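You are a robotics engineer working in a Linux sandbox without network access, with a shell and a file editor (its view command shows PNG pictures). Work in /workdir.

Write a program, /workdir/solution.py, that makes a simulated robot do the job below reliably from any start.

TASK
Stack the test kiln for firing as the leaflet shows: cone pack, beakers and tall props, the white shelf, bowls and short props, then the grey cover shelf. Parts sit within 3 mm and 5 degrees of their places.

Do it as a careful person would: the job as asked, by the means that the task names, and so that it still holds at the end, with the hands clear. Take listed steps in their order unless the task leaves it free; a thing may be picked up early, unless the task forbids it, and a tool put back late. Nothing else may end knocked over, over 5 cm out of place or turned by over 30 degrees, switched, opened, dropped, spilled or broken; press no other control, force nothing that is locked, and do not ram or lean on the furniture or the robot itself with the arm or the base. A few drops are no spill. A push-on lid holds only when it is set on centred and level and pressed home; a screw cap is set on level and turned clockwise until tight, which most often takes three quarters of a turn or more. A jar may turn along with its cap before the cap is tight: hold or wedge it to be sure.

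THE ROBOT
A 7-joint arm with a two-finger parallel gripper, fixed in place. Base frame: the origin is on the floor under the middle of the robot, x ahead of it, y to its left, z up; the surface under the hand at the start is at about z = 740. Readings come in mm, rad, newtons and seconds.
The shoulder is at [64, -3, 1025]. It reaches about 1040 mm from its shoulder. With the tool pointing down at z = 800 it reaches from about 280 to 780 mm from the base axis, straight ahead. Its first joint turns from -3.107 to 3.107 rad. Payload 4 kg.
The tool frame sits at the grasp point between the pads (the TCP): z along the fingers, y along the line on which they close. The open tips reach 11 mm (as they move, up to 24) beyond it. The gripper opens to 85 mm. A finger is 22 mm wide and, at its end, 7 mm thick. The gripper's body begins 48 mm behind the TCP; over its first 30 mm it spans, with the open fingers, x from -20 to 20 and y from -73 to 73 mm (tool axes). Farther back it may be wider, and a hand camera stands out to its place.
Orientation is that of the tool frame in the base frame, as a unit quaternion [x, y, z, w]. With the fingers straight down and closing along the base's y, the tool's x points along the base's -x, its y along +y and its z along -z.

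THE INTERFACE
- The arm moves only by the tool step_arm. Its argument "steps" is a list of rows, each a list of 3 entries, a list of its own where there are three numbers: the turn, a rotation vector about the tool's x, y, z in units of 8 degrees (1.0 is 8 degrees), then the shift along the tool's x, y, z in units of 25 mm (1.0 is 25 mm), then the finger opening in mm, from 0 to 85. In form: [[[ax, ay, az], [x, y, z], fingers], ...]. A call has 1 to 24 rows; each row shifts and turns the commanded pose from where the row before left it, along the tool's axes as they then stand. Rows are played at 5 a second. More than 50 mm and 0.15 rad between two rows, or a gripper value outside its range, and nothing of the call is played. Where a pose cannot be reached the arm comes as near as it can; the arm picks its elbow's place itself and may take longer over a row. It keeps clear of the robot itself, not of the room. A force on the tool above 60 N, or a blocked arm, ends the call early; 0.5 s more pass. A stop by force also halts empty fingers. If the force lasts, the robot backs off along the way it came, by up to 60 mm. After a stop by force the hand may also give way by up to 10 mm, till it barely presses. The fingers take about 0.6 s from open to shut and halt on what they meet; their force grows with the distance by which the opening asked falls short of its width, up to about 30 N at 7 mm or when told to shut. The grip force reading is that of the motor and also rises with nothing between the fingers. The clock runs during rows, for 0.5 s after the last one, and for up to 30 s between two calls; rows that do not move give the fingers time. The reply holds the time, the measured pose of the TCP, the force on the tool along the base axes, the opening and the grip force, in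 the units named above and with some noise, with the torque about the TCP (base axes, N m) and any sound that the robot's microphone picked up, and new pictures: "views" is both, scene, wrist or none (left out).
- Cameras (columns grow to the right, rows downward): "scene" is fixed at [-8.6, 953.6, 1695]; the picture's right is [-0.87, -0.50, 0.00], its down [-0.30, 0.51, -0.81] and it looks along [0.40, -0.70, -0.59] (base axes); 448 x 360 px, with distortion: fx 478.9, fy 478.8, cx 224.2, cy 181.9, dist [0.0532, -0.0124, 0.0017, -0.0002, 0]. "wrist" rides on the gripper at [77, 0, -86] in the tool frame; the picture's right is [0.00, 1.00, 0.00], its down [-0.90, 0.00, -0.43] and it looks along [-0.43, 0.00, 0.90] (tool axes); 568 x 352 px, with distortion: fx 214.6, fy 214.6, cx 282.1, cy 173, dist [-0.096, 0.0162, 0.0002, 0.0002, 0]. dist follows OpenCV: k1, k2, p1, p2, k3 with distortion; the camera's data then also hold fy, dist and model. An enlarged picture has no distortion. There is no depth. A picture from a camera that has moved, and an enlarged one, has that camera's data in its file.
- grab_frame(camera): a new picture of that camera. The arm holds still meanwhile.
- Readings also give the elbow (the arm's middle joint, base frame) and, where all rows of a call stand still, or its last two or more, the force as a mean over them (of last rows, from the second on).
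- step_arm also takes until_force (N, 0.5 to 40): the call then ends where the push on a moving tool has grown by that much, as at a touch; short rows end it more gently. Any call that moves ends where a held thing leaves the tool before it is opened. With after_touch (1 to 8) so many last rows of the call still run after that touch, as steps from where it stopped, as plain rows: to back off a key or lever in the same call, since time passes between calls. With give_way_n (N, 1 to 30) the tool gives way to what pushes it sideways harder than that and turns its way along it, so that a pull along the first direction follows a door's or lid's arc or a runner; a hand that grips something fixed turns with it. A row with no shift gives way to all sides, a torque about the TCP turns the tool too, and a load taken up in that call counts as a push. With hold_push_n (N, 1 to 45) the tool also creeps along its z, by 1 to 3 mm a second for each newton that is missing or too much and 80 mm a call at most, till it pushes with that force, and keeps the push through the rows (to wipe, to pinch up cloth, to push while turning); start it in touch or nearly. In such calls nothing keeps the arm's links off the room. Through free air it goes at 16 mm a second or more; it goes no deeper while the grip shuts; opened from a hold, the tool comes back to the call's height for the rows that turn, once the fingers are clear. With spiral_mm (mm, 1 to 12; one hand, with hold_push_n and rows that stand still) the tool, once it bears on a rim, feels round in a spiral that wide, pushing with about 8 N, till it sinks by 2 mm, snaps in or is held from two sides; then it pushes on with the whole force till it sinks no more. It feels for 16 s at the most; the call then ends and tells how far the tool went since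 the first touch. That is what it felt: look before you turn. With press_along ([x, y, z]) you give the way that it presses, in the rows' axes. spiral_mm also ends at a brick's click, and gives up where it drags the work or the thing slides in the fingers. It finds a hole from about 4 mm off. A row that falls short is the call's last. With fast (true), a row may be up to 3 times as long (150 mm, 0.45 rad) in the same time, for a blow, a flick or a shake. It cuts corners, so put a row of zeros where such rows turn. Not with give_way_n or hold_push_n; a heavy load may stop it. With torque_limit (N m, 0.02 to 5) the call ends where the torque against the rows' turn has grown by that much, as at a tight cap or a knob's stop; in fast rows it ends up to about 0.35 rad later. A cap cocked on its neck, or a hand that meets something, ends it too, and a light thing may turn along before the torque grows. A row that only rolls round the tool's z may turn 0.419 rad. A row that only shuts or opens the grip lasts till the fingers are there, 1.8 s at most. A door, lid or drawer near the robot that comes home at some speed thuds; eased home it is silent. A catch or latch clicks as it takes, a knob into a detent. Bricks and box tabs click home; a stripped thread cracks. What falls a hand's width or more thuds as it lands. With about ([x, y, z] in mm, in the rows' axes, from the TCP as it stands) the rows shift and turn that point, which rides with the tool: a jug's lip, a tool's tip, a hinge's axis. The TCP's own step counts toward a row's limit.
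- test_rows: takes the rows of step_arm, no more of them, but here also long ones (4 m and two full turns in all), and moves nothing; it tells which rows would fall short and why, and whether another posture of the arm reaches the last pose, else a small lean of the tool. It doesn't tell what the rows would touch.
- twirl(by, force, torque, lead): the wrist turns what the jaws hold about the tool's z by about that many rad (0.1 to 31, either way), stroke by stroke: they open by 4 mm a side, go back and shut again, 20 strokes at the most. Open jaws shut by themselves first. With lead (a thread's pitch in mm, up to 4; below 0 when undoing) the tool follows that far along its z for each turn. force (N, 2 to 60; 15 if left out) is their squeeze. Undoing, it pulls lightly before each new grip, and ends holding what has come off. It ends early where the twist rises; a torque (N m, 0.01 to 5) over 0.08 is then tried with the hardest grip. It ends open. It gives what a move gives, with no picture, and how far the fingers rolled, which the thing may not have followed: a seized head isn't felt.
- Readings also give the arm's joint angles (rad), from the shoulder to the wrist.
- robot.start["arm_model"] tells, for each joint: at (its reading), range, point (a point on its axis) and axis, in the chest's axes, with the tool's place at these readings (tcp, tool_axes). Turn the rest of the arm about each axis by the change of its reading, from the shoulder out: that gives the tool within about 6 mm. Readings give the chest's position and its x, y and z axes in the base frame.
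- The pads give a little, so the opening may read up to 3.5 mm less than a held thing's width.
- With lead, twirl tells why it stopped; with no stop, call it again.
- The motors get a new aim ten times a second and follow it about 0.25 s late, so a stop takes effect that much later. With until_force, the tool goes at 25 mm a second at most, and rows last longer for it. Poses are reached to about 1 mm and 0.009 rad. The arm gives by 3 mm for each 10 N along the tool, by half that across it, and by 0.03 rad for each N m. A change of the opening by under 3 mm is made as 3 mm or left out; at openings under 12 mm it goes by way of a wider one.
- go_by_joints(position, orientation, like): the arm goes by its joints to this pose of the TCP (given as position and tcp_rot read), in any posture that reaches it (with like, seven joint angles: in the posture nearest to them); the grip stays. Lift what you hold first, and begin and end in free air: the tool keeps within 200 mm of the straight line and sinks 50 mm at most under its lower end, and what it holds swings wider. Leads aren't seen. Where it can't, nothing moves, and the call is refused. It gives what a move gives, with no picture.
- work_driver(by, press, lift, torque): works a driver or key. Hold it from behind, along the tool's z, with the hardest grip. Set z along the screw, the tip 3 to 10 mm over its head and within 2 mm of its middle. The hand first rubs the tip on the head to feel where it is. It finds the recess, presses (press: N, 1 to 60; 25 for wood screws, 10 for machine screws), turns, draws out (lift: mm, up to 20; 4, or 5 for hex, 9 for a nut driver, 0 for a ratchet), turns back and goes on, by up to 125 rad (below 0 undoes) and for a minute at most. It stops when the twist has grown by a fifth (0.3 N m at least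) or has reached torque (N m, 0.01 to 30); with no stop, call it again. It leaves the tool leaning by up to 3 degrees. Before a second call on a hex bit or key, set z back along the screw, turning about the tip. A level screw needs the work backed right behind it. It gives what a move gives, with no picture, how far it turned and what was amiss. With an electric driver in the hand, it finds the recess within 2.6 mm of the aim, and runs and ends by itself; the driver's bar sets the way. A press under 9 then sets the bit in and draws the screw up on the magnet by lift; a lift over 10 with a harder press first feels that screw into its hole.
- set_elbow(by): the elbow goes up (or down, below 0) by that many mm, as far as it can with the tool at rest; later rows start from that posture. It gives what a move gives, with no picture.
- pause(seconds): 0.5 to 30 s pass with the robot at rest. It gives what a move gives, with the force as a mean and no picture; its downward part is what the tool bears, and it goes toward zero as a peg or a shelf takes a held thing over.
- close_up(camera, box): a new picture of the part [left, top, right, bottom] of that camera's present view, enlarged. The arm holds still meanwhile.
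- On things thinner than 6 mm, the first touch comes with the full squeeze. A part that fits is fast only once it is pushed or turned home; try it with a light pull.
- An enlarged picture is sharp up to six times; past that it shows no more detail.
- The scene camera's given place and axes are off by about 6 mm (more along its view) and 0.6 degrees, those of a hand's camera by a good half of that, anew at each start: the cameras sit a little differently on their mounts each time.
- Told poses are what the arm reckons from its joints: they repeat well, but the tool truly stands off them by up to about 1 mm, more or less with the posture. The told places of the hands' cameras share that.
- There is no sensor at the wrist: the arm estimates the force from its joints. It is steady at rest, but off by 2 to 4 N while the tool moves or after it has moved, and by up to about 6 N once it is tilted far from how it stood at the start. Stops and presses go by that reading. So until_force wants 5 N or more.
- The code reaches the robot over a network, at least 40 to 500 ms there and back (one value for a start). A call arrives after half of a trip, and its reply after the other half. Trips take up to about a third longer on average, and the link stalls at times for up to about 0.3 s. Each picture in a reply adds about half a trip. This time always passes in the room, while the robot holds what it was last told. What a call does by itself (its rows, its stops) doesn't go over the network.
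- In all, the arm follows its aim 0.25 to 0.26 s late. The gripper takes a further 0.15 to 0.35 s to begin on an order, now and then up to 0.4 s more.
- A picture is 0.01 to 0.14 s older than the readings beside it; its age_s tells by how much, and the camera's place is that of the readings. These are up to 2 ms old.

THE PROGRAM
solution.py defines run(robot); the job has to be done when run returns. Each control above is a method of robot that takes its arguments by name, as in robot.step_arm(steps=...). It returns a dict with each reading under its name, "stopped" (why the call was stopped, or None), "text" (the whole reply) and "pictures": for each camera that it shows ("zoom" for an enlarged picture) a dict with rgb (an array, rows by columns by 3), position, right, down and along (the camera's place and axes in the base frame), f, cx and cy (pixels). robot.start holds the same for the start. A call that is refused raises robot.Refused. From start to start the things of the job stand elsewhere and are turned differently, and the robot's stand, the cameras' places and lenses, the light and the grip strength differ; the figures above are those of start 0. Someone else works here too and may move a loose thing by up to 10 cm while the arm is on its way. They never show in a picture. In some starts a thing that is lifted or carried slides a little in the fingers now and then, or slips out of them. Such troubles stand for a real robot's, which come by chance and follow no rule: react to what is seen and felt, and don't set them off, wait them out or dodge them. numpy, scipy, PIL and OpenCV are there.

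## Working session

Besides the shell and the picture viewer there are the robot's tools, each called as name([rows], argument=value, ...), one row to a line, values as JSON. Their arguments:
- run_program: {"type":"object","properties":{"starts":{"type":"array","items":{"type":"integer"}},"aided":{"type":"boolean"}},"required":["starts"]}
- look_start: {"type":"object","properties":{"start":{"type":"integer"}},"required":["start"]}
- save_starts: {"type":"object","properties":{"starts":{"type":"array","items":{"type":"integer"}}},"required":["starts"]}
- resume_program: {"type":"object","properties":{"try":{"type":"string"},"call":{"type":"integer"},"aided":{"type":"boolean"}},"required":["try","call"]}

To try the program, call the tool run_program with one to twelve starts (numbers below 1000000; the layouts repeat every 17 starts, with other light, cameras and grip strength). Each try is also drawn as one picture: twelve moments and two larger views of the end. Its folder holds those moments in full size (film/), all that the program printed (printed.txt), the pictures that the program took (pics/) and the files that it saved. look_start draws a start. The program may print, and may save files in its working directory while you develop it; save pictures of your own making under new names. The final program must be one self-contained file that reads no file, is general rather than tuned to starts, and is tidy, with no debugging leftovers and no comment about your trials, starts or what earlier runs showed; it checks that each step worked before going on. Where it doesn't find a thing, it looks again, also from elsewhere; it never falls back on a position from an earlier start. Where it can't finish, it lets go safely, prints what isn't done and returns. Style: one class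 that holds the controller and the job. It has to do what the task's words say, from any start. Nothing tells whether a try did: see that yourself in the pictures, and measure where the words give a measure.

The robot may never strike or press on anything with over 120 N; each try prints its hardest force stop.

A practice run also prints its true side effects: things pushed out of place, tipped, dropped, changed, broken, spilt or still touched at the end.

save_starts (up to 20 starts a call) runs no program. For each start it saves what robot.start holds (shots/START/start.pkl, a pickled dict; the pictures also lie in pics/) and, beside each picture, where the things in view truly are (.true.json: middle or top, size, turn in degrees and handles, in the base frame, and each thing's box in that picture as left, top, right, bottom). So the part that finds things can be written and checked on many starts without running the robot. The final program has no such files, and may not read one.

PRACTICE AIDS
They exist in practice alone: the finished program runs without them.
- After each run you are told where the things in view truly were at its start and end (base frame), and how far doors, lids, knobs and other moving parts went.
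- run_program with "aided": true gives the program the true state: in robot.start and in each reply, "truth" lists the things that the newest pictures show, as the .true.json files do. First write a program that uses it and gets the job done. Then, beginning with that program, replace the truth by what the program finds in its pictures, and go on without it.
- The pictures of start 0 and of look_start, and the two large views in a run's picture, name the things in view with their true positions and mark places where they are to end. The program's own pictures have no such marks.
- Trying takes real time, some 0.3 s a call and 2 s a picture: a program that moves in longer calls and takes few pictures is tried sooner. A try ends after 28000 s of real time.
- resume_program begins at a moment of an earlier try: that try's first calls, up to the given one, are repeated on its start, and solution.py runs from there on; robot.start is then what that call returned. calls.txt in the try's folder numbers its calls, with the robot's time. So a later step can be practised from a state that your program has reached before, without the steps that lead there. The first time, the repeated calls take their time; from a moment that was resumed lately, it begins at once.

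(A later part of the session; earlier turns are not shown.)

resume_program(try="runs/007_start5", call=308, aided=true)

```text
start 5: the program ran to its end; ended at 520 s after 9 calls; force stops 0; side effects: kiln shelf cover is still touched; picture: runs/008_start5/film.png
truly, at the start (base frame, mm): tall kiln prop middle [550.0, -136.0, 777.0], turned 180.0 degrees; tall kiln prop middle [679.0, 110.0, 777.0], turned 173.0 degrees; tall kiln prop middle [537.0, 102.0, 777.0], turned -40.0 degrees; short kiln prop middle [574.0, -522.0, 765.0], turned 104.0 degrees; short kiln prop middle [836.0, -341.0, 765.0], turned -22.0 degrees; short kiln prop middle [532.0, -679.0, 765.0], turned -142.0 degrees; white kiln shelf middle [765.0, -15.0, 774.0], turned -90.0 degrees; grey cover shelf middle [765.0, -545.0, 771.0], turned -90.0 degrees; blue beaker middle [418.0, -28.0, 769.0], turned 106.0 degrees; small pink bowl middle [520.0, -460.0, 756.0], turned -4.0 degrees; green beaker middle [623.0, 19.0, 769.0], turned -126.0 degrees; small pink bowl middle [477.0, -204.0, 756.0], turned 34.0 degrees; yellow beaker middle [541.0, -57.0, 769.0], turned -85.0 degrees; small pink bowl middle [349.0, -337.0, 756.0], turned 101.0 degrees; cone pack middle [353.0, -477.0, 763.0], turned 109.0 degrees
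truly, at the end (base frame, mm): tall kiln prop middle [602.0, -215.0, 837.0], turned -168.0 degrees; tall kiln prop middle [716.0, -280.0, 837.0], turned 150.0 degrees; short kiln prop middle [603.0, -346.0, 908.0], turned 118.0 degrees; short kiln prop middle [716.0, -282.0, 908.0], turned 11.0 degrees; short kiln prop middle [603.0, -215.0, 908.0], turned -110.0 degrees; white kiln shelf middle [640.0, -281.0, 878.0], turned -90.0 degrees; grey cover shelf middle [741.0, -529.0, 949.0], turned -90.0 degrees; blue beaker middle [578.0, -281.0, 829.0], turned 79.0 degrees; small pink bowl middle [574.0, -282.0, 899.0], turned 10.0 degrees; small pink bowl middle [677.0, -341.0, 899.0], turned -10.0 degrees; yellow beaker middle [674.0, -226.0, 829.0], turned -40.0 degrees; small pink bowl middle [677.0, -222.0, 899.0], turned 129.0 degrees; shelf rest middle [765.0, -545.0, 755.0], turned -90.0 degrees; kiln hood middle [900.0, -820.0, 865.0], turned -90.0 degrees; leaflet middle [974.0, -246.0, 873.0], turned -89.0 degrees
['stopped', 'text', 'time_s', 'position', 'tcp_rot', 'wrist_force', 'wrist_torque', 'width', 'gripper_force', 'joint angles', 'elbow', 'chest position', 'chest axes', '0.95 times; it has an f, cx and cy of its own', 'truth', 'pictures', 'arm_model', 'taken']
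[ 747.5  -517.3   801.1    -1.05   -0.01    0.51]
40 8 501.4 None [ -2.77   1.15 -11.2   -0.03  -0.35  -0.6 ] [-0.541, 1.339, 0.162, 0.293, 0.101, 1.073, -0.534] [0.8, 0.2, -5.4] [0.04, 0.15, -0.03]
0 8 503.6 None [ 2.4  -2.   10.6  -0.07  0.17  0.73] [-0.536, 1.353, 0.169, 0.333, 0.105, 0.997, -0.553] [0.9, -0.3, -3.3] [0.33, 0.27, -0.08]
60 14 505.7 None [ -2.52   1.75 -13.8   -0.    -0.47  -0.81] [-0.541, 1.316, 0.162, 0.291, 0.098, 1.101, -0.527] [0.1, 1.1, -4.6] [0.11, 0.1, -0.12]
0 8 509.3 None [ 6.3  -4.2  30.5  -0.09  0.94  1.12] [-0.543, 1.347, 0.166, 0.284, 0.096, 1.038, -0.545] [2.1, 0.2, -5.4] [0.12, 0.3, -0.18]
60 20 511.6 stopped in row 5: the arm was blocked; the commanded pose is now the measured one [ -6.72   4.35 -35.4    0.29  -1.1   -2.24] [-0.543, 1.344, 0.162, 0.281, 0.093, 1.11, -0.517] [2.6, 0.6, -4.3] [0.23, 0.41, -0.31]
0 8 514.5 None [ 0.3   0.9  -3.8   0.15 -0.19  0.23] [-0.532, 1.356, 0.173, 0.365, 0.101, 0.972, -0.553] [1.7, 0.0, -4.5] [0.33, 0.32, -0.16]
60 30 516.5 None [-2.52  0.25 -9.4  -0.25 -0.19 -0.66] [-0.545, 1.319, 0.166, 0.269, 0.091, 1.117, -0.525] [0.6, -0.1, -4.6] [0.28, 0.26, -0.2]
160 14 519.8 None [ 2.07 -0.7  17.8   0.32  0.5   1.05] [-0.543, 1.152, 0.161, 0.257, 0.087, 1.258, -0.482] [0.5, -1.4, -3.2] [0.19, 0.19, -0.08]
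```

```bash
cd /workdir && ls -la . dev runs && cat dev/core.py
```

```text
.:
total 68
drwxr-xr-x  8 agent agent  4096 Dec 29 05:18 .
drwxr-xr-x 22 root  root   4096 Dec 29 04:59 ..
drwxr-xr-x  2 agent agent  4096 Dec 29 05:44 dev
drwxr-xr-x  2 agent agent  4096 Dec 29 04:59 pics
drwxr-xr-x  9 agent agent  4096 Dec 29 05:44 runs
-rw-r--r--  1 agent agent   762 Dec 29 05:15 sheet.py
drwxr-xr-x 19 agent agent  4096 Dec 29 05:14 shots
-rw-r--r--  1 agent agent 30347 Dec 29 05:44 solution.py
drwxr-xr-x  3 agent agent  4096 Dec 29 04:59 start0
drwxr-xr-x  2 agent agent  4096 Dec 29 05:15 v

dev:
total 92
drwxr-xr-x 2 agent agent  4096 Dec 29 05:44 .
drwxr-xr-x 8 agent agent  4096 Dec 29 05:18 ..
-rw-r--r-- 1 agent agent  6804 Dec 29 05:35 aid.py
-rw-r--r-- 1 agent agent   762 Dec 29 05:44 arm.py
-rw-r--r-- 1 agent agent  4001 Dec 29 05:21 base.py
-rw-r--r-- 1 agent agent 28859 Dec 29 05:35 core.py
-rw-r--r-- 1 agent agent  1447 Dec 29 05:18 e1.py
-rw-r--r-- 1 agent agent  1433 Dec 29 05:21 e2.py
-rw-r--r-- 1 agent agent   726 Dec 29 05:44 e3.py
-rw-r--r-- 1 agent agent   634 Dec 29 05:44 lv.py
-rw-r--r-- 1 agent agent  2200 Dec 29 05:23 m1.py
-rw-r--r-- 1 agent agent  3382 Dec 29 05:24 m2.py
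-rw-r--r-- 1 agent agent   958 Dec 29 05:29 m3.py
-rw-r--r-- 1 agent agent  1214 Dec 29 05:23 meas.py
-rw-r--r-- 1 agent agent   248 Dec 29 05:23 x5.npy

runs:
total 36
drwxr-xr-x 9 agent agent 4096 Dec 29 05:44 .
drwxr-xr-x 8 agent agent 4096 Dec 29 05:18 ..
drwxr-xr-x 3 agent agent 4096 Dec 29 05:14 002_start1
drwxr-xr-x 4 agent agent 4096 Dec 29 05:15 003_start0
drwxr-xr-x 4 agent agent 4096 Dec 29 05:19 004_start0
drwxr-xr-x 4 agent agent 4096 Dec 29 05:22 005_start0
drwxr-xr-x 4 agent agent 4096 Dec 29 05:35 006_start0
drwxr-xr-x 4 agent agent 4096 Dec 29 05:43 007_start5
drwxr-xr-x 4 agent agent 4096 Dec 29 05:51 008_start5
"""Stacks the test kiln for firing. Lengths are in mm, angles in rad."""
from types import SimpleNamespace as Record

import cv2
import numpy as np
from scipy.ndimage import gaussian_filter1d
from scipy.optimize import least_squares
from scipy.spatial.transform import Rotation

DEG = np.pi / 180
UP = np.array([0.0, 0.0, 1.0])
FINGERS_DOWN = np.diag([1.0, -1.0, -1.0])
THIRDS = np.array([0, 120, 240]) * DEG

TABLE_Z = 740.0
KILN_HEIGHT, KILN_RADIUS = 60.0, 131.0
COLLAR_CIRCLE, COLLAR_RADIUS, COLLAR_HEIGHT = 75.0, 18.5, 7.0
BEAKER_CIRCLE, BOWL_CIRCLE = 64.0, 68.6
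BEAKER_RING = 22.4
BEAKER_PLACES = {"blue beaker": 180 * DEG, "yellow beaker": 60 * DEG, "green beaker": -60 * DEG}
SHELF_HOLE, SPOKE_WIDTH, REST_HEIGHT = 42.2, 16.0, 30.0
PACK_SIZE = np.array([44.0, 20.0, 12.0])

KINDS = {
    "cone pack": Record(shape="pack", height=46.0, radius=24.0),
    "blue beaker": Record(shape="round", height=58.0, radius=23.0, bore=19.4, hold=13.0),
    "yellow beaker": Record(shape="round", height=58.0, radius=23.0, bore=19.4, hold=13.0),
    "green beaker": Record(shape="round", height=58.0, radius=23.0, bore=19.4, hold=13.0),
    "tall prop": Record(shape="round", height=74.0, radius=13.0, bore=7.3, hold=14.0),
    "white shelf": Record(shape="shelf", height=9.0, radius=95.0),
    "bowl": Record(shape="round", height=32.0, radius=23.0, bore=19.4, hold=10.0),
    "short prop": Record(shape="round", height=50.0, radius=13.0, bore=7.3, hold=14.0),
    "grey shelf": Record(shape="shelf", height=9.0, radius=95.0),
}


class KilnStacker:
    """Controller and job. A hand pose is (x, y, z, yaw, roll, lean): the hand camera
    stands out toward yaw, and lean swings the fingertips toward that side."""

    def __init__(self, robot):
        self.robot = robot
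        self.reading = robot.start
        self.opening = 85.0
        self.held = None
        self.things = []
        self.kiln = None
        self.table = TABLE_Z
        self.mount = np.zeros(6)
        model = robot.start["arm_model"]
        joints = np.array(model["point"])
        self.shoulder = np.array([*joints[0, :2], joints[1, 2]]) + robot.start["chest position"]
        self.upper_arm = np.linalg.norm(joints[3] - joints[1])
        self.forearm = np.linalg.norm(joints[5] - joints[3])
        self.hand_length = np.linalg.norm(model["tcp"] - joints[5])
        self.stretch = (275.0, self.upper_arm + self.forearm - 7)
        self.lens = robot.start["pictures"]["wrist"]
        turn = self.measured_turn()
        self.eye = (self.lens["position"] - np.array(self.reading["position"])) @ turn
        self.eye_axes = self.picture_axes(self.lens) @ turn

    # ---- geometry ----

    @staticmethod
    def wrap(angle):
        return (angle + np.pi) % (2 * np.pi) - np.pi

    @staticmethod
    def heading(angle):
        return np.stack([np.cos(angle), np.sin(angle), np.zeros_like(angle)], -1)

    @staticmethod
    def spin(angle):
        return Rotation.from_rotvec(angle * UP).as_matrix()

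    @staticmethod
    def turn_of(pose):
        return Rotation.from_euler("ZXY", np.asarray(pose)[..., 3:] * [1, 1, -1]).as_matrix() @ FINGERS_DOWN

    def azimuth(self, point):
        return np.arctan2(point[..., 1] - self.shoulder[1], point[..., 0] - self.shoulder[0])

    def pose_of(self, point, turn):
        angles = Rotation.from_matrix(turn @ FINGERS_DOWN).as_euler("ZXY") * [1, 1, -1]
        outward = self.azimuth(point)
        angles[..., 0] = outward + self.wrap(angles[..., 0] - outward)
        return np.concatenate([point, angles], -1)

    def measured_turn(self):
        return Rotation.from_quat(self.reading["tcp_rot"]).as_matrix()

    def pose(self):
        return self.pose_of(np.array(self.reading["position"]), self.measured_turn())

    @staticmethod
    def raised(pose, by):
        return pose + np.array([0, 0, by, 0, 0, 0])

    # ---- what the arm reaches and what the hand would touch ----

    def wrist(self, poses):
        return poses[..., :3] - self.hand_length * self.turn_of(poses)[..., 2] - self.shoulder

    def reachable(self, poses):
        """Whether the arm takes these poses with its elbow up and its joints off their stops."""
        turn, wrist = self.turn_of(poses), self.wrist(poses)
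        span = np.linalg.norm(wrist, axis=-1)
        outward = self.heading(np.arctan2(wrist[..., 1], wrist[..., 0]))
        dip = np.arccos(np.clip((span**2 + self.forearm**2 - self.upper_arm**2) / (2 * span * self.forearm), -1, 1))
        pitch = (np.arcsin(wrist[..., 2] / span) - dip)[..., None]
        forearm = np.cos(pitch) * outward + np.sin(pitch) * UP
        bend = np.arccos(np.clip((forearm * turn[..., 2]).sum(-1), -1, 1))
        hinge = np.cross(forearm, turn[..., 2]) / np.maximum(np.sin(bend), 1e-6)[..., None]
        return ((span > self.stretch[0] - 1) & (span < self.stretch[1] + 1) & (bend > 0.3) & (bend < 1.95)
                & ((hinge * np.cross(UP, outward)).sum(-1) > -0.2)
                & ((hinge * turn[..., 1]).sum(-1) < 0.87))

    def within_reach(self, poses):
        """The poses, shifted level toward or away from the shoulder as far as the arm's length demands."""
        wrist = self.wrist(poses)
        flat = np.linalg.norm(wrist[..., :2], axis=-1)
        low, high = (np.sqrt(np.maximum(span**2 - wrist[..., 2] ** 2, 0)) for span in self.stretch)
        poses = poses.copy()
        poses[..., :2] += wrist[..., :2] * (np.clip(flat, low, high) / flat - 1)[..., None]
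        return poses

    @staticmethod
    def tip(opening):
        """How far the fingertips reach beyond the TCP: they swing on links of 57.5 mm."""
        return np.sqrt(57.5**2 - (opening / 2 - 5.7) ** 2) - 33.0

    def hand_shape(self, opening):
        """Balls (x, y, z, radius) in the tool frame that cover the hand and the wrist."""
        tip, gap = self.tip(opening), opening / 2
        half = [(x, gap + y, tip - back, 0) for back in (0, 9, 18, 27, 36)
                for x, y in ((-11, 0), (11, 0), (-11, 7.5), (11, 7.5),
                             (-7, 7.5 + back / 4.5), (0, 7.5 + back / 4.5), (7, 7.5 + back / 4.5))]
        half += [(x, gap + y, tip - back, 8) for x in (-12, 0, 12) for y, back in ((8, 45), (17, 47), (25, 51))]
        half += [(x, y, z, 10) for x in (-7, 7)
                 for y, z in np.linspace((gap + 25, tip - 51), (50 + gap / 3, -88), 4)[1:]]
        half += [(x, y, -58, 10) for x in (-10, 10) for y in (8, 24)]
        half += [(-48, 11, z, 18) for z in (-92, -115)] + [(62, y, -155, 28) for y in (10, 28)]
        half = np.array(half, float)
        middle = [(0, 0, -100, 40), (83, 0, -98, 25), (58, 0, -115, 18)]
        middle += [(0, 0, z, 49) for z in (-140, -180, -220, -260, -310)]
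        return np.vstack([half, half * [1, -1, 1, 1], middle])

    def outline(self, thing):
        """Balls (x, y, z, radius) in the thing's own frame that cover it."""
        kind = KINDS[thing.kind]
        if kind.shape == "pack":
            return np.array([(x, 0, 6, 13) for x in (-13, 0, 13)]
                            + [(x, 0, z, 5) for x in (-13, 0, 13) for z in (22, 32, 42)], float)
        if kind.shape == "shelf":
            rim = self.heading(np.arange(0, 360, 10) * DEG)
            return np.vstack([np.column_stack([rim * r + UP, np.full(len(rim), 8)]) for r in (88, 62, 35)])
        rim = self.heading(np.arange(0, 360, 30) * DEG) * (kind.radius - 3)
        return np.vstack([np.column_stack([rim + z * UP, np.full(len(rim), 3)])
                          for z in np.linspace(3, kind.height - 3, 4)])

    def obstacles(self, without=None):
        """Upright cylinders (x, y, top, radius) for all that stands on the table."""
        if self.kiln is None:
            return np.array([[0.0, 0.0, self.table, 0.0]])
        centre, turn = self.kiln.point, self.kiln.turn
        posts = [(*centre, KILN_RADIUS)]
        posts += [(*(centre + turn @ self.heading(a) * 148)[:2], self.table + 6, 18) for a in np.arange(45, 360, 90) * DEG]
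        posts += [(*(centre + turn @ self.heading(a) * COLLAR_CIRCLE + COLLAR_HEIGHT * UP), COLLAR_RADIUS) for a in THIRDS]
        posts += self.fixtures
        for thing in self.things:
            kind = KINDS[thing.kind]
            if thing is without:
                continue
            if thing.turn[2, 2] > 0.99 and kind.shape != "pack":
                top = kind.height + COLLAR_HEIGHT * (thing.kind == "white shelf")
                posts.append((*(thing.point + top * UP), kind.radius))
            else:
                balls = self.outline(thing)
                middles = balls[:, :3] @ thing.turn.T + thing.point
                posts += [(*(middle + r * UP), r) for middle, r in zip(middles, balls[:, 3])]
        return np.array(posts)

    def clearance(self, poses, balls, without=None, table=True):
        """For each pose, the least distance between the balls that ride on the tool and the room."""
        posts = self.obstacles(without).astype(np.float32)
        points = np.einsum("nij,kj->nki", self.turn_of(poses), balls[:, :3]) + poses[:, None, :3]
        x, y, z = np.moveaxis(points.astype(np.float32), -1, 0)
        gap = z - self.table if table else np.full_like(z, 1e3)
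        if self.kiln is not None:
            behind = (points - self.kiln.point) @ self.kiln.turn
            board = (LEAFLET_FOOT - behind[..., 0]) * np.cos(LEAFLET_SLANT) + (z - self.table) * np.sin(LEAFLET_SLANT)
            gap = np.minimum(gap, np.maximum(board, abs(behind[..., 1]) - LEAFLET_SPAN))
        for px, py, top, radius in posts:
            beside, above = np.hypot(x - px, y - py) - radius, z - top
            gap = np.minimum(gap, np.where((beside > 0) & (above > 0), np.hypot(beside, above), np.maximum(beside, above)))
        return (gap - balls[:, 3]).min(1)

    def moving_shape(self):
        balls = self.hand_shape(self.opening if self.held is None else self.held.width)
        if self.held is None:
            return balls
        load = self.outline(self.held.thing)
        load[:, :3] = load[:, :3] @ self.held.turn.T + self.held.point
        return np.vstack([balls, load])

    # ---- moving ----

    def play(self, poses, **options):
        """Plays the poses as rows; tells whether all of them ran."""
        for first in range(0, len(poses), 24):
            point, turn = np.array(self.reading["position"]), self.measured_turn()
            rows = []
            for pose in poses[first:first + 24]:
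                goal = self.turn_of(pose)
                swing = Rotation.from_matrix(turn.T @ goal).as_rotvec() / (8 * DEG)
                rows.append([swing.tolist(), (turn.T @ (pose[:3] - point) / 25).tolist(), float(self.opening)])
                point, turn = pose[:3], goal
            self.reading = self.robot.step_arm(steps=rows, **options)
            if self.reading["stopped"]:
                return False
        return True

    def pace(self, path, step):
        """Poses along the path, one for each row, that start and end gently and rest at the end."""
        legs = np.diff(path, axis=0)
        rows = np.maximum(np.linalg.norm(legs[:, :3], axis=1) / step, np.linalg.norm(legs[:, 3:], axis=1) / 0.125)
        along = np.concatenate([[0], np.cumsum(rows + 1e-9)])
        count = int(np.ceil(along[-1])) + 1
        strides = np.minimum(np.minimum(np.arange(1, count + 1), np.arange(count, 0, -1)) / 2, 1)
        marks = np.concatenate([np.cumsum(strides) / strides.sum(), [1, 1]]) * along[-1]
        return np.column_stack([np.interp(marks, along, column) for column in path.T])

    def straight(self, goal, step=25.0, **options):
        path = self.within_reach(np.linspace(self.pose(), goal, 12))
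        path[0], path[-1] = self.pose(), goal
        return self.play(self.pace(path, step), **options)

    def settle(self, goal):
        for _ in range(2):
            error = self.pose() - goal
            if np.linalg.norm(error[:3]) < 1.0 and np.linalg.norm(error[3:]) < 0.012:
                break
            if np.linalg.norm(error[:3]) > 15 or not self.play(np.array([goal + error / 3] * 3)):
                return False
        return np.linalg.norm(self.pose()[:3] - goal[:3]) < 3

    def route(self, goal):
        """A path to the goal: up, round the shoulder at the lowest height that clears everything, and down."""
        start, balls = self.pose(), self.moving_shape()
        without = self.held and self.held.thing
        across = np.linspace(start, goal, 30)
        ends = np.array([start[:2], goal[:2]]) - self.shoulder[:2]
        reach = np.linspace(*np.linalg.norm(ends, axis=1), 30)
        bearing = np.linspace(*np.arctan2(ends[:, 1], ends[:, 0]), 30)
        across[:, :2] = self.shoulder[:2] + reach[:, None] * self.heading(bearing)[:, :2]
        slope = across[:, 2].copy()
        wanted = min(22, self.clearance(np.array([start, goal]), balls, without).min() - 1)
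        for height in np.arange(slope.min(), slope.max() + 400, 12):
            across[:, 2] = np.maximum(slope, height)
            gaps = self.clearance(self.within_reach(across), balls, without)
            if gaps.min() > (22 if height > slope.max() or wanted < 8 else wanted):
                break
        path = self.within_reach(np.vstack([np.linspace(start, across[0], 8), across, np.linspace(across[-1], goal, 8)]))
< truncated lines 307-322 >
... the arm, high over the table, to its plain posture: elbow up, camera outward."""
        start = self.pose()
        self.play(self.pace(np.array([start, self.raised(start, max(0, self.table + 400 - start[2]))]), 40))
        outward = float(np.clip(self.azimuth(start), -0.5, 0.5))
        goal = np.array([*(self.shoulder + 460 * self.heading(outward))[:2], self.table + 440, outward, 0, 0])
        self.reading = self.robot.go_by_joints(
            position=goal[:3].tolist(), orientation=Rotation.from_matrix(self.turn_of(goal)).as_quat().tolist(),
            like=[outward, 0.3, 0.0, 1.2, 0.0, 1.6, 0.0])

    # ---- the hand camera ----

    @staticmethod
    def picture_axes(picture):
        left, _, right = np.linalg.svd([picture["right"], picture["down"], picture["along"]])
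        return left @ right

    def eye_pose(self, eye, yaw, lean):
        """The hand pose that puts the camera at eye."""
        pose = np.array([*eye, yaw, 0, lean])
        pose[:3] -= self.turn_of(pose) @ self.eye
        return self.within_reach(pose)

    def look(self, points=None):
        """A picture from where the hand stands, enlarged on these points if there are any."""
        height, width = self.lens["rgb"].shape[:2]
        box = [0, 0, width, height]
        if points is not None:
            local = ((points - self.reading["position"]) @ self.measured_turn() - self.eye) @ self.eye_axes.T
            flat = local[:, :2] / np.maximum(local[:, 2:], 20)
            flat /= 1 - self.lens["dist"][0] * (flat**2).sum(1, keepdims=True)
            pixels = flat * self.lens["f"] + [self.lens["cx"], self.lens["cy"]]
            low = np.clip(pixels.min(0) - 6, 0, [width - 60, height - 40])
            box = [*low, *np.clip(pixels.max(0) + 6, low + [60, 40], [width, height])]
        reply = self.robot.close_up(camera="wrist", box=[int(edge) for edge in box])
        picture = reply["pictures"]["zoom"]
        axes = self.picture_axes(picture)
        turn = axes.T @ self.eye_axes
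        return Record(rgb=picture["rgb"].astype(np.float32), eye=np.array(picture["position"]), axes=axes,
                      f=picture["f"], middle=np.array([picture["cx"], picture["cy"]]),
                      tcp=np.array(self.reading["position"]), turn=turn, width=self.reading["width"])

    def camera(self, view, mount=None):
        """Where the camera truly stood, and its axes."""
        mount = self.mount if mount is None else mount
        return view.eye + mount[:3] @ view.axes, Rotation.from_rotvec(mount[3:]).as_matrix() @ view.axes

    def project(self, view, points, mount=None):
        eye, axes = self.camera(view, mount)
        local = (points - eye) @ axes.T
        return local[..., :2] / np.maximum(local[..., 2:], 1) * view.f + view.middle

    @staticmethod
    def sample(image, pixels, outside=0.0):
        grid = pixels.astype(np.float32).reshape(-1, pixels.shape[-2], 2)
        values = cv2.remap(image, grid[..., 0], grid[..., 1], cv2.INTER_LINEAR, borderValue=(outside,) * 4)
        return values.reshape(pixels.shape[:-1] + image.shape[2:])

    def unhidden(self, view):
        """1 where the hand does not hide the picture."""
        mask = np.ones(view.rgb.shape[:2], np.float32)
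        tip, gap = self.tip(view.width), view.width / 2
        blocks = [[(x, y, z) for x in (-24, 24) for y in (-80, 80) for z in (-46, -60)]]
        for side in (-1, 1):
            blocks.append([(x, side * (gap + y), tip + z) for x in (-12.5, 12.5)
                           for y, z in ((-1.5, 1.5), (9, 1.5), (17, -38), (-1.5, -38))])
            blocks.append([(x, side * (gap + y), tip + z) for x in (-21, 21)
                           for y, z in ((0, -36), (30, -38), (38, -75), (-gap / 2, -75))])
        for block in blocks:
            corners = self.project(view, np.array(block) @ view.turn.T + view.tcp)
            cv2.fillConvexPoly(mask, cv2.convexHull(np.clip(corners, -9000, 9000).astype(np.int32)), 0)
        return mask

    def floor_plan(self, view, image, corner, size, z, cell):
        """The image as it falls on the level plane at z; rows run along x and columns along y."""
        x, y = np.meshgrid(*(corner[i] + np.arange(0, size[i], cell) for i in (0, 1)), indexing="ij")
        return self.sample(image, self.project(view, np.stack([x, y, np.full_like(x, z)], -1)))

    @staticmethod
    def ring_mean(plan, inner, outer, cell):
        """At each cell, the mean of the plan between two radii."""
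        reach = int(np.ceil(outer / cell)) + 1
        radius = np.hypot(*np.mgrid[-reach:reach + 1, -reach:reach + 1]) * cell
        kernel = np.clip(np.minimum(radius - inner, outer - radius) / cell + 0.5, 0, 1).astype(np.float32)
        return cv2.filter2D(plan, -1, kernel / kernel.sum(), borderType=cv2.BORDER_CONSTANT)

    def circle(self, radius, z=0.0, centre=(0, 0, 0), count=48):
        """Points on a level circle and the outward directions there."""
        outward = self.heading(np.arange(count) * 2 * np.pi / count)
        return centre + outward * radius + z * UP, outward

    # ---- the kiln ----

    def find_kiln(self, view):
        """The kiln floor, roughly: a pale, warm disc with a blue, a yellow and a green ring."""
        corner, size, cell = np.array([250.0, -900.0]), (800, 1800), 4.0
        floor = self.table + KILN_HEIGHT
        plan = self.floor_plan(view, view.rgb * self.unhidden(view)[..., None], corner, size, floor, cell)
        pale = plan[..., :2].mean(-1) / np.median(plan[plan.min(-1) > 0])
        pale = np.clip((pale - 1.15) / 0.25, 0, 1).astype(np.float32)
        score = (np.minimum(self.ring_mean(pale, -9, 45, cell), self.ring_mean(pale, 98, 122, cell))
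                 - self.ring_mean(pale, 136, 160, cell))
        if score.max() < 0.5:
            return None
        return np.array([*(corner + cell * np.array(np.unravel_index(score.argmax(), score.shape))), floor])

    def orient_kiln(self, view, centre):
        """The floor's pose from its three painted rings."""
        cell, corner = 1.0, centre[:2] - 130
        plan = np.log(self.floor_plan(view, view.rgb, corner, (260, 260), centre[2], cell) + 8)
        tints = {"blue beaker": plan[..., 2] - plan[..., 0], "green beaker": plan[..., 1] - plan[..., 0],
                 "yellow beaker": plan[..., 0] - plan[..., 2]}
        scores = {}
        for name, tint in tints.items():
            beside = np.maximum(self.ring_mean(tint, 14, 18, cell), self.ring_mean(tint, 27, 31, cell))
            scores[name] = cv2.dilate(self.ring_mean(tint, 20.5, 24.5, cell) - beside, np.ones((3, 3)))
        yaws = np.arange(0, 360, 1.5) * DEG
        shifts = np.mgrid[-24:25, -24:25].reshape(2, -1).T
        total = []
        for name, bearing in BEAKER_PLACES.items():
            cells = np.rint(130 + shifts + BEAKER_CIRCLE * self.heading(yaws + bearing)[:, None, :2]).astype(int)
            total.append(np.sqrt(np.maximum(scores[name][cells[..., 0], cells[..., 1]], 0)))
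        total = np.mean(total, 0) + np.min(total, 0)
        yaw, shift = np.unravel_index(total.argmax(), total.shape)
        if total.max() < 0.4:
            return None
        return Record(point=centre + [*shifts[shift], 0], turn=self.spin(yaws[yaw]))

    def painted_rings(self, view, reach):
        """Points of the kiln's painted rings: in the kiln's frame, the way across there, and the pixels."""
        rings = [self.circle(BEAKER_RING, 0, self.heading(a) * BEAKER_CIRCLE) for a in BEAKER_PLACES.values()]
        points, across = (np.vstack(part) for part in zip(*rings))
        offsets = np.arange(-reach, reach + 0.1, 0.2)
        lines = (points[:, None] + offsets[:, None] * across[:, None]) @ self.kiln.turn.T + self.kiln.point
        pixels = self.project(view, lines)
        colours = self.sample(view.rgb, pixels)
        paint = np.linalg.norm(colours - np.median(colours, 1, keepdims=True), axis=-1)
        weights = np.maximum(paint - paint.max(1, keepdims=True) / 2, 0)
        good = ((self.sample(self.unhidden(view), pixels).min(1) > 0.9) & (paint.max(1) > 20)
                & ((weights > 0).sum(1) < 26))
        found = (weights[good, :, None] * pixels[good]).sum(1) / weights[good].sum(1)[:, None]
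        return points[good], across[good], found

    def calibrate(self, views):
        """Fits the kiln's pose and the way the camera sits on its mount to the painted rings in all views."""
        values = np.array([*self.mount, *self.kiln.point, Rotation.from_matrix(self.kiln.turn).as_rotvec()[2]])
        for reach in (12, 9, 6, 6):
            marks = [self.painted_rings(view, reach) for view in views]
            if sum(len(mark[0]) > 40 for mark in marks) < 3:
                return False

            def misfit(x):
                errors = [x[:3] / 25, x[3:6] * 25, [(x[8] - TABLE_Z - KILN_HEIGHT) / 25]]
                for view, (points, across, pixels) in zip(views, marks):
                    eye, axes = self.camera(view, x[:6])
                    rays = np.column_stack([(pixels - view.middle) / view.f, np.ones(len(pixels))]) @ axes
                    seen = (eye + rays * ((x[8] - eye[2]) / rays[:, 2:]) - x[6:9]) @ self.spin(x[9])
                    errors.append((np.linalg.norm(seen - points + BEAKER_RING * across, axis=1) - BEAKER_RING) / 3)
                return np.concatenate(errors)

            fit = least_squares(misfit, values, loss="soft_l1", f_scale=0.15, x_scale="jac")
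            values = fit.x
            self.mount = values[:6]
            self.kiln = Record(point=values[6:9], turn=self.spin(values[9]))
        self.table = values[8] - KILN_HEIGHT
        return 3 * np.median(abs(fit.fun)) < 0.5

    def measure_kiln(self):
        """Finds the kiln and calibrates the camera on it."""
        for side in (0, -250, 250, -450, 450):
            eye = np.array([self.shoulder[0] + 520, self.pose()[1] * 0.5 + side, self.table + 560])
            self.travel(self.eye_pose(eye, 0.0, 18 * DEG))
            centre = self.find_kiln(self.look())
            if centre is None:
                continue
            rim = self.circle(110, 0, centre)[0]
            views = []
            outward = self.azimuth(centre)
            for shift, height, yaw, lean in ((0, 250, 0, 22), (130, 270, 0, 15), (-130, 270, 0, 15), (0, 240, -95, 8),
                                             (0, 210, 0, 0), (0, 240, 95, 8), (0, 200, 0, 38)):
                yaw, lean = outward + yaw * DEG, lean * DEG
                slant = np.tan(21 * DEG - lean) * self.heading(yaw)
                eye = centre + height * (UP + slant) + shift * self.heading(outward + np.pi / 2)
                self.travel(self.eye_pose(eye, yaw, lean))
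                views.append(self.look(rim))
            self.kiln = self.orient_kiln(views[0], centre)
            if self.kiln is not None and self.calibrate(views):
                hood = self.kiln.point + self.kiln.turn @ HOOD_PLACE
                self.fixtures = [(*hood, HOOD_RADIUS)]
                return True
            self.kiln, self.mount, self.table = None, np.zeros(6), TABLE_Z
        return False

    # ---- grips ----

    def grips(self, name):
        """The ways to hold a standing part, as hand poses in its own frame. Grips of one family are
        alike but for the part's symmetry."""
        kind = KINDS[name]
        grips = []
        for lean in np.arange(-10, 56, 2.5 if kind.shape == "shelf" else 5) * DEG:
            if kind.shape == "round":
                width = 2 * kind.radius
                fingers = np.array([np.sin(lean), 0, -np.cos(lean)])
                tcp = (kind.height - kind.hold) * UP + fingers * (kind.hold - self.tip(width))
                grips += [(tcp, yaw, lean, width, 16, (lean,)) for yaw in np.arange(0, 360, 10) * DEG]
            elif kind.shape == "pack":
                for yaw, width in zip(np.arange(4) * np.pi / 2, PACK_SIZE[[1, 0, 1, 0]]):
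                    fingers = np.array([np.sin(lean), 0, -np.cos(lean)])
                    tips = np.array([5 * np.sin(lean), 0, 2.5 + 11 * abs(np.sin(lean))])
                    grips.append((tips - fingers * self.tip(width), yaw, lean, width, 16, (lean, yaw)))
            elif 0 <= lean < 42 * DEG:
                fingers = np.array([np.sin(lean), 0, -np.cos(lean)])
                depth = max(2, 13 - 22 * np.sin(lean))
                sunk = 22 * np.cos(lean) + (depth + 22 * np.sin(lean)) * np.tan(lean)
                inner = 4.7 + min(3, (32.4 - sunk) / 2)
                for side, front in ((0, inner + sunk), (np.pi, -inner)):
                    corner = np.array([front, 0, kind.height - depth])
                    tcp = corner - 11 * np.array([np.cos(lean), 0, np.sin(lean)]) - fingers * self.tip(SPOKE_WIDTH)
                    grips += [(tcp, yaw + side, lean, SPOKE_WIDTH, 7, (lean, side)) for yaw in THIRDS]
        return [Record(pose=np.array([*self.spin(yaw) @ tcp, yaw, 0, lean]), width=width, opening=width + play, family=family)
                for tcp, yaw, lean, width, play, family in grips]

    def on(self, place, poses):
        """Hand poses given in the frame of a thing or a place, in the base frame."""
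        return self.pose_of(poses[..., :3] @ place.turn.T + place.point, place.turn @ self.turn_of(poses))

    def grip_costs(self, grips, place, thing):
        """How awkward each grip is on the thing when it is at this place; infinite where it cannot be done."""
        poses = self.on(place, np.array([grip.pose for grip in grips]))
        headroom = 20 if KINDS[thing.kind].shape == "shelf" else 60
        possible = self.reachable(poses) & self.reachable(self.raised(poses, headroom))
        gaps = np.full(len(grips), -1.0)
        for opening in {grip.opening for grip in grips}:
            these = possible & np.array([grip.opening == opening for grip in grips])
            if these.any():
                gaps[these] = self.clearance(poses[these], self.hand_shape(opening), thing, table=False)
        twist = abs(poses[:, 3] - self.azimuth(poses))
        costs = 0.5 * twist**2 + 2 * poses[:, 5] ** 2 + 6 * np.exp(-np.maximum(gaps, 0) / 4)
        return np.where(gaps > 1, costs, np.inf)

    def choose_grip(self, thing, place):
        """The best grip to take the thing by, and the grip of its family that it is set down by."""
        grips = self.grips(thing.kind)
        taking, setting = self.grip_costs(grips, thing, thing), self.grip_costs(grips, place, thing)
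        best = {}
        for index in np.argsort(-setting):
            best[grips[index].family] = index
        costs = taking + [setting[best[grip.family]] + (grip.width == PACK_SIZE[0]) for grip in grips]
        if np.isinf(costs.min()):
            return None
        grip = grips[costs.argmin()]
        return grip, grips[best[grip.family]]


LEAFLET_FOOT, LEAFLET_SLANT, LEAFLET_SPAN = 225.0, 33 * DEG, 280.0
HOOD_PLACE, HOOD_RADIUS = np.array([266.0, -540.0, 195.0]), 185.0
```

```bash
cd /workdir && cat dev/aid.py && cat dev/lv.py && cat sheet.py
```

```text
import pickle, time
NAMES={'tall kiln prop':'tall prop','short kiln prop':'short prop','white kiln shelf':'white shelf','grey cover shelf':'grey shelf','small pink bowl':'bowl'}
np.set_printoptions(precision=2,suppress=True,linewidth=200)
class Spy:
    def __init__(s,robot): s.r=robot; s.start=robot.start; s.Refused=robot.Refused; s.truth=[]; s.n=0
    def __getattr__(s,name):
        def f(**kw):
            r=getattr(s.r,name)(**kw); s.n+=1
            if r.get('truth') is not None and r.get('pictures'): s.truth=r['truth']
            extra=[l for l in r['text'].split('\n') if not l.startswith(('time_s','position','tcp_rot','wrist_','width','gripper_f','joint','elbow','chest','pictures','mean force'))]
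            if name!='close_up' and (r.get('stopped') or extra): print('   call',s.n,name,r.get('time_s'),r.get('stopped'),extra,r.get('position'),r.get('joint angles'),r.get('width'))
            return r
        return f
class Aided(KilnStacker):
    views=[]; tag='kiln'
    def look(s,points=None,tag=None):
        v=KilnStacker.look(s,points); d=Record(**vars(v)); d.rgb=d.rgb.astype(np.uint8); d.truth=s.robot.truth; d.tag=tag or s.tag; d.n=s.robot.n
        s.views.append(d); return v
    def update(s):
        for t in s.robot.truth:
            n=NAMES.get(t['name'],t['name'])
            if n not in KINDS: continue
            p=np.array([*t['centre'][:2],t['foot_top_z'][0]+7*('shelf' in n)])
            yaw=(t['yaw']+90*('shelf' in n))*DEG
            same=[x for x in s.things if x.kind==n]
            near=min(same,key=lambda x:np.linalg.norm(x.point-p),default=None)
            full=len(same)>=(3 if n in('bowl','tall prop','short prop') else 1)
            if near is None or (np.linalg.norm(near.point-p)>20 and not full): s.things.append(Record(kind=n,point=p,turn=s.spin(yaw),done=False,tilt=t['tilt']))
            elif not(s.held and near is s.held.thing):
                if np.linalg.norm(near.point-p)>4: print('   MOVED',n,near.point,'->',p,t['tilt'])
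                near.point=p; near.turn=s.spin(yaw); near.tilt=t['tilt']
    def box(s,thing,margin):
        k=KINDS[thing.kind]
        return np.vstack([s.circle(k.radius+margin,z,count=8)[0] for z in (0,k.height)])@thing.turn.T+thing.point
    def say(s,what,goal=None):
        r=s.reading
        print(f"  {what:8s} n={s.robot.n} t={r['time_s']} w={r['width']} F={r['wrist_force']} J3={r['joint angles'][2]}", '' if goal is None else f'err={(s.pose()-goal)*[1,1,1,57,57,57]}')
    def truly(s,name,point):
        c=[t for t in s.robot.truth if NAMES.get(t['name'],t['name'])==name]
        if not c: return print('   not seen')
        t=min(c,key=lambda t:np.linalg.norm(np.array(t['centre'])-point))
        print('   truth off',s.views[-1].tag[:6],np.array([*t['centre'][:2],t['foot_top_z'][0]+7*('shelf' in name)])-point,'tilt',t['tilt'],'yaw',t['yaw']); return t
    def put(s,name,place):
        cands=[t for t in s.things if t.kind==name and not t.done]
        thing=max(cands,key=lambda t:np.linalg.norm(t.point-s.shoulder))
        shelf='shelf' in name
        for k in range(3):
            g=s.choose_grip(thing,place)
            if g is None: print('NO GRIP',name,thing.point); return False
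            take,put=g; before=thing.point.copy()
            grasp=s.on(thing,take.pose)
            print(name,thing.point,'take',grasp[3:]/DEG,'put',s.on(place,put.pose)[3:]/DEG)
            s.opening=85.; s.travel(s.within_reach(s.raised(grasp,90))); s.look(tag='hover '+name); s.update()
            if np.linalg.norm(before-thing.point)>3: continue
            s.look(s.box(thing,8),tag='near '+name); s.update()
            if np.linalg.norm(before-thing.point)<3: break
        grasp=s.on(thing,take.pose); s.fingers(take.opening)
        s.straight(s.raised(grasp,22 if shelf else 34)); s.settle(s.raised(grasp,22 if shelf else 34)); s.look(s.box(thing,8),tag='low '+name); s.update()
        if np.linalg.norm(before-thing.point)>3: s.straight(s.within_reach(s.raised(grasp,90))); return s.put(name,place)
        s.straight(grasp,8); s.settle(grasp)
        s.fingers(0); s.say('shut',grasp) if shelf else 0
        R=s.measured_turn(); s.held=Record(thing=thing,width=s.reading['width'],turn=R.T@thing.turn,point=R.T@(thing.point-s.pose()[:3]))
        def now(): 
            R=s.measured_turn(); return Record(kind=name,point=s.pose()[:3]+R@s.held.point,turn=R@s.held.turn)
        ok=s.straight(s.raised(grasp,20),8); s.look(s.box(now(),8),tag='lifted '+name); s.truly(name,now().point)
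        goal=s.on(place,put.pose)
        if shelf: s.fixtures.append((*thing.point,60))
        ok=ok and s.travel(s.raised(goal,22)); 
        if not ok:
            print('LOST',name); s.held=None; s.robot.pause(seconds=2); s.look(tag='lost '+name); s.truly(name,thing.point); s.fingers(85); s.straight(s.within_reach(s.raised(s.pose(),80))); s.look(tag='lost '+name); s.update(); t=s.truly(name,thing.point)
            if t is None or t['tilt']>5 or t['foot_top_z'][0]>765: return False
            return s.put(name,place)
        s.settle(s.raised(goal,22)); s.look(s.box(now(),8),tag='above '+name); s.truly(name,now().point)
        s.straight(goal,4); s.say('set',goal); s.look(s.box(now(),8),tag='set '+name); s.truly(name,place.point)
        s.fingers(put.opening); s.held=None; thing.point=place.point.copy(); thing.turn=place.turn; thing.done=True
        s.straight(s.within_reach(s.raised(goal,40)),12); s.opening=85.; s.straight(s.within_reach(s.raised(goal,80))); s.look(s.box(thing,20),tag='after '+name); s.truly(name,place.point)
        return True
    def run(s):
        s.unfold(); print(s.measure_kiln(),s.kiln.point,np.degrees(Rotation.from_matrix(s.kiln.turn).as_rotvec()),s.mount*[1,1,1,57,57,57]); K=s.kiln
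        for dx,dy in ((-150,-300),(-150,0),(-150,280),(70,230),(70,0),(70,-270)):
            eye=K.point+[dx+40,dy,330]
            s.travel(s.eye_pose(eye,0,14*DEG)); s.look(tag='survey'); s.update()
        print(len(s.things))
        def at(r,a,z,yaw=0): return Record(point=K.point+K.turn@s.heading(np.float64(a))*r+z*UP,turn=K.turn@s.spin(yaw))
        jobs=[('cone pack',at(0,0,0,-90*DEG))]+[(n,at(64,a,0)) for n,a in BEAKER_PLACES.items()]+[('tall prop',at(75,a,0)) for a in THIRDS]
        jobs+=[('white shelf',at(0,0,74))]+[('bowl',at(BOWL_CIRCLE,a+np.pi,83)) for a in THIRDS]+[('short prop',at(75,a,83)) for a in THIRDS]+[('grey shelf',at(0,0,133))]
        for n,p in jobs:
            if not s.put(n,p): break
        s.travel(s.eye_pose(K.point+[-40,0,420],0,14*DEG)); s.look(tag='end')
def run(robot):
    a=Aided(Spy(robot)); t=time.time()
    try: a.run()
    finally:
        pickle.dump(dict(views=a.views,mount=a.mount,kiln=a.kiln,start={k:v for k,v in robot.start.items()}),open('log.pkl','wb')); print('real',time.time()-t)
import pickle,sys,cv2,numpy as np
sys.path.insert(0,'/workdir'); from sheet import sheet
def load(run):
    import glob
    return pickle.load(open(glob.glob(f'/workdir/runs/{run}*/log.pkl')[0],'rb'))
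def show(views,out='/workdir/v/a.png',cols=3,scale=1.0):
    sheet([v.rgb[...,::-1].astype(np.uint8).copy() for v in views],out,cols,scale,[f'{v.n} {v.tag}' for v in views])
if __name__=='__main__':
    L=load(sys.argv[1]); import re
    V=[v for v in L['views'] if re.search(sys.argv[2],f'{v.n} {v.tag}')]
    show(V,cols=int(sys.argv[3]) if len(sys.argv)>3 else 3,scale=float(sys.argv[4]) if len(sys.argv)>4 else 1); print(len(V))
import sys, cv2, numpy as np
def sheet(files, out, cols=3, scale=1.0, labels=None):
    ims=[cv2.imread(f) if isinstance(f,str) else f for f in files]
    ims=[cv2.resize(i,None,fx=scale,fy=scale,interpolation=cv2.INTER_CUBIC) for i in ims]
    h=max(i.shape[0] for i in ims); w=max(i.shape[1] for i in ims)
    rows=(len(ims)+cols-1)//cols
    S=np.zeros((rows*h,cols*w,3),np.uint8)
    for k,i in enumerate(ims):
        r,c=divmod(k,cols); S[r*h:r*h+i.shape[0],c*w:c*w+i.shape[1]]=i
        lab=labels[k] if labels else (files[k][-28:] if isinstance(files[k],str) else str(k))
        cv2.putText(S,lab,(c*w+3,r*h+12),0,0.4,(0,255,255),1)
    cv2.imwrite(out,S)
if __name__=='__main__':
    sheet(sys.argv[4:],sys.argv[1],int(sys.argv[2]),float(sys.argv[3]))
```

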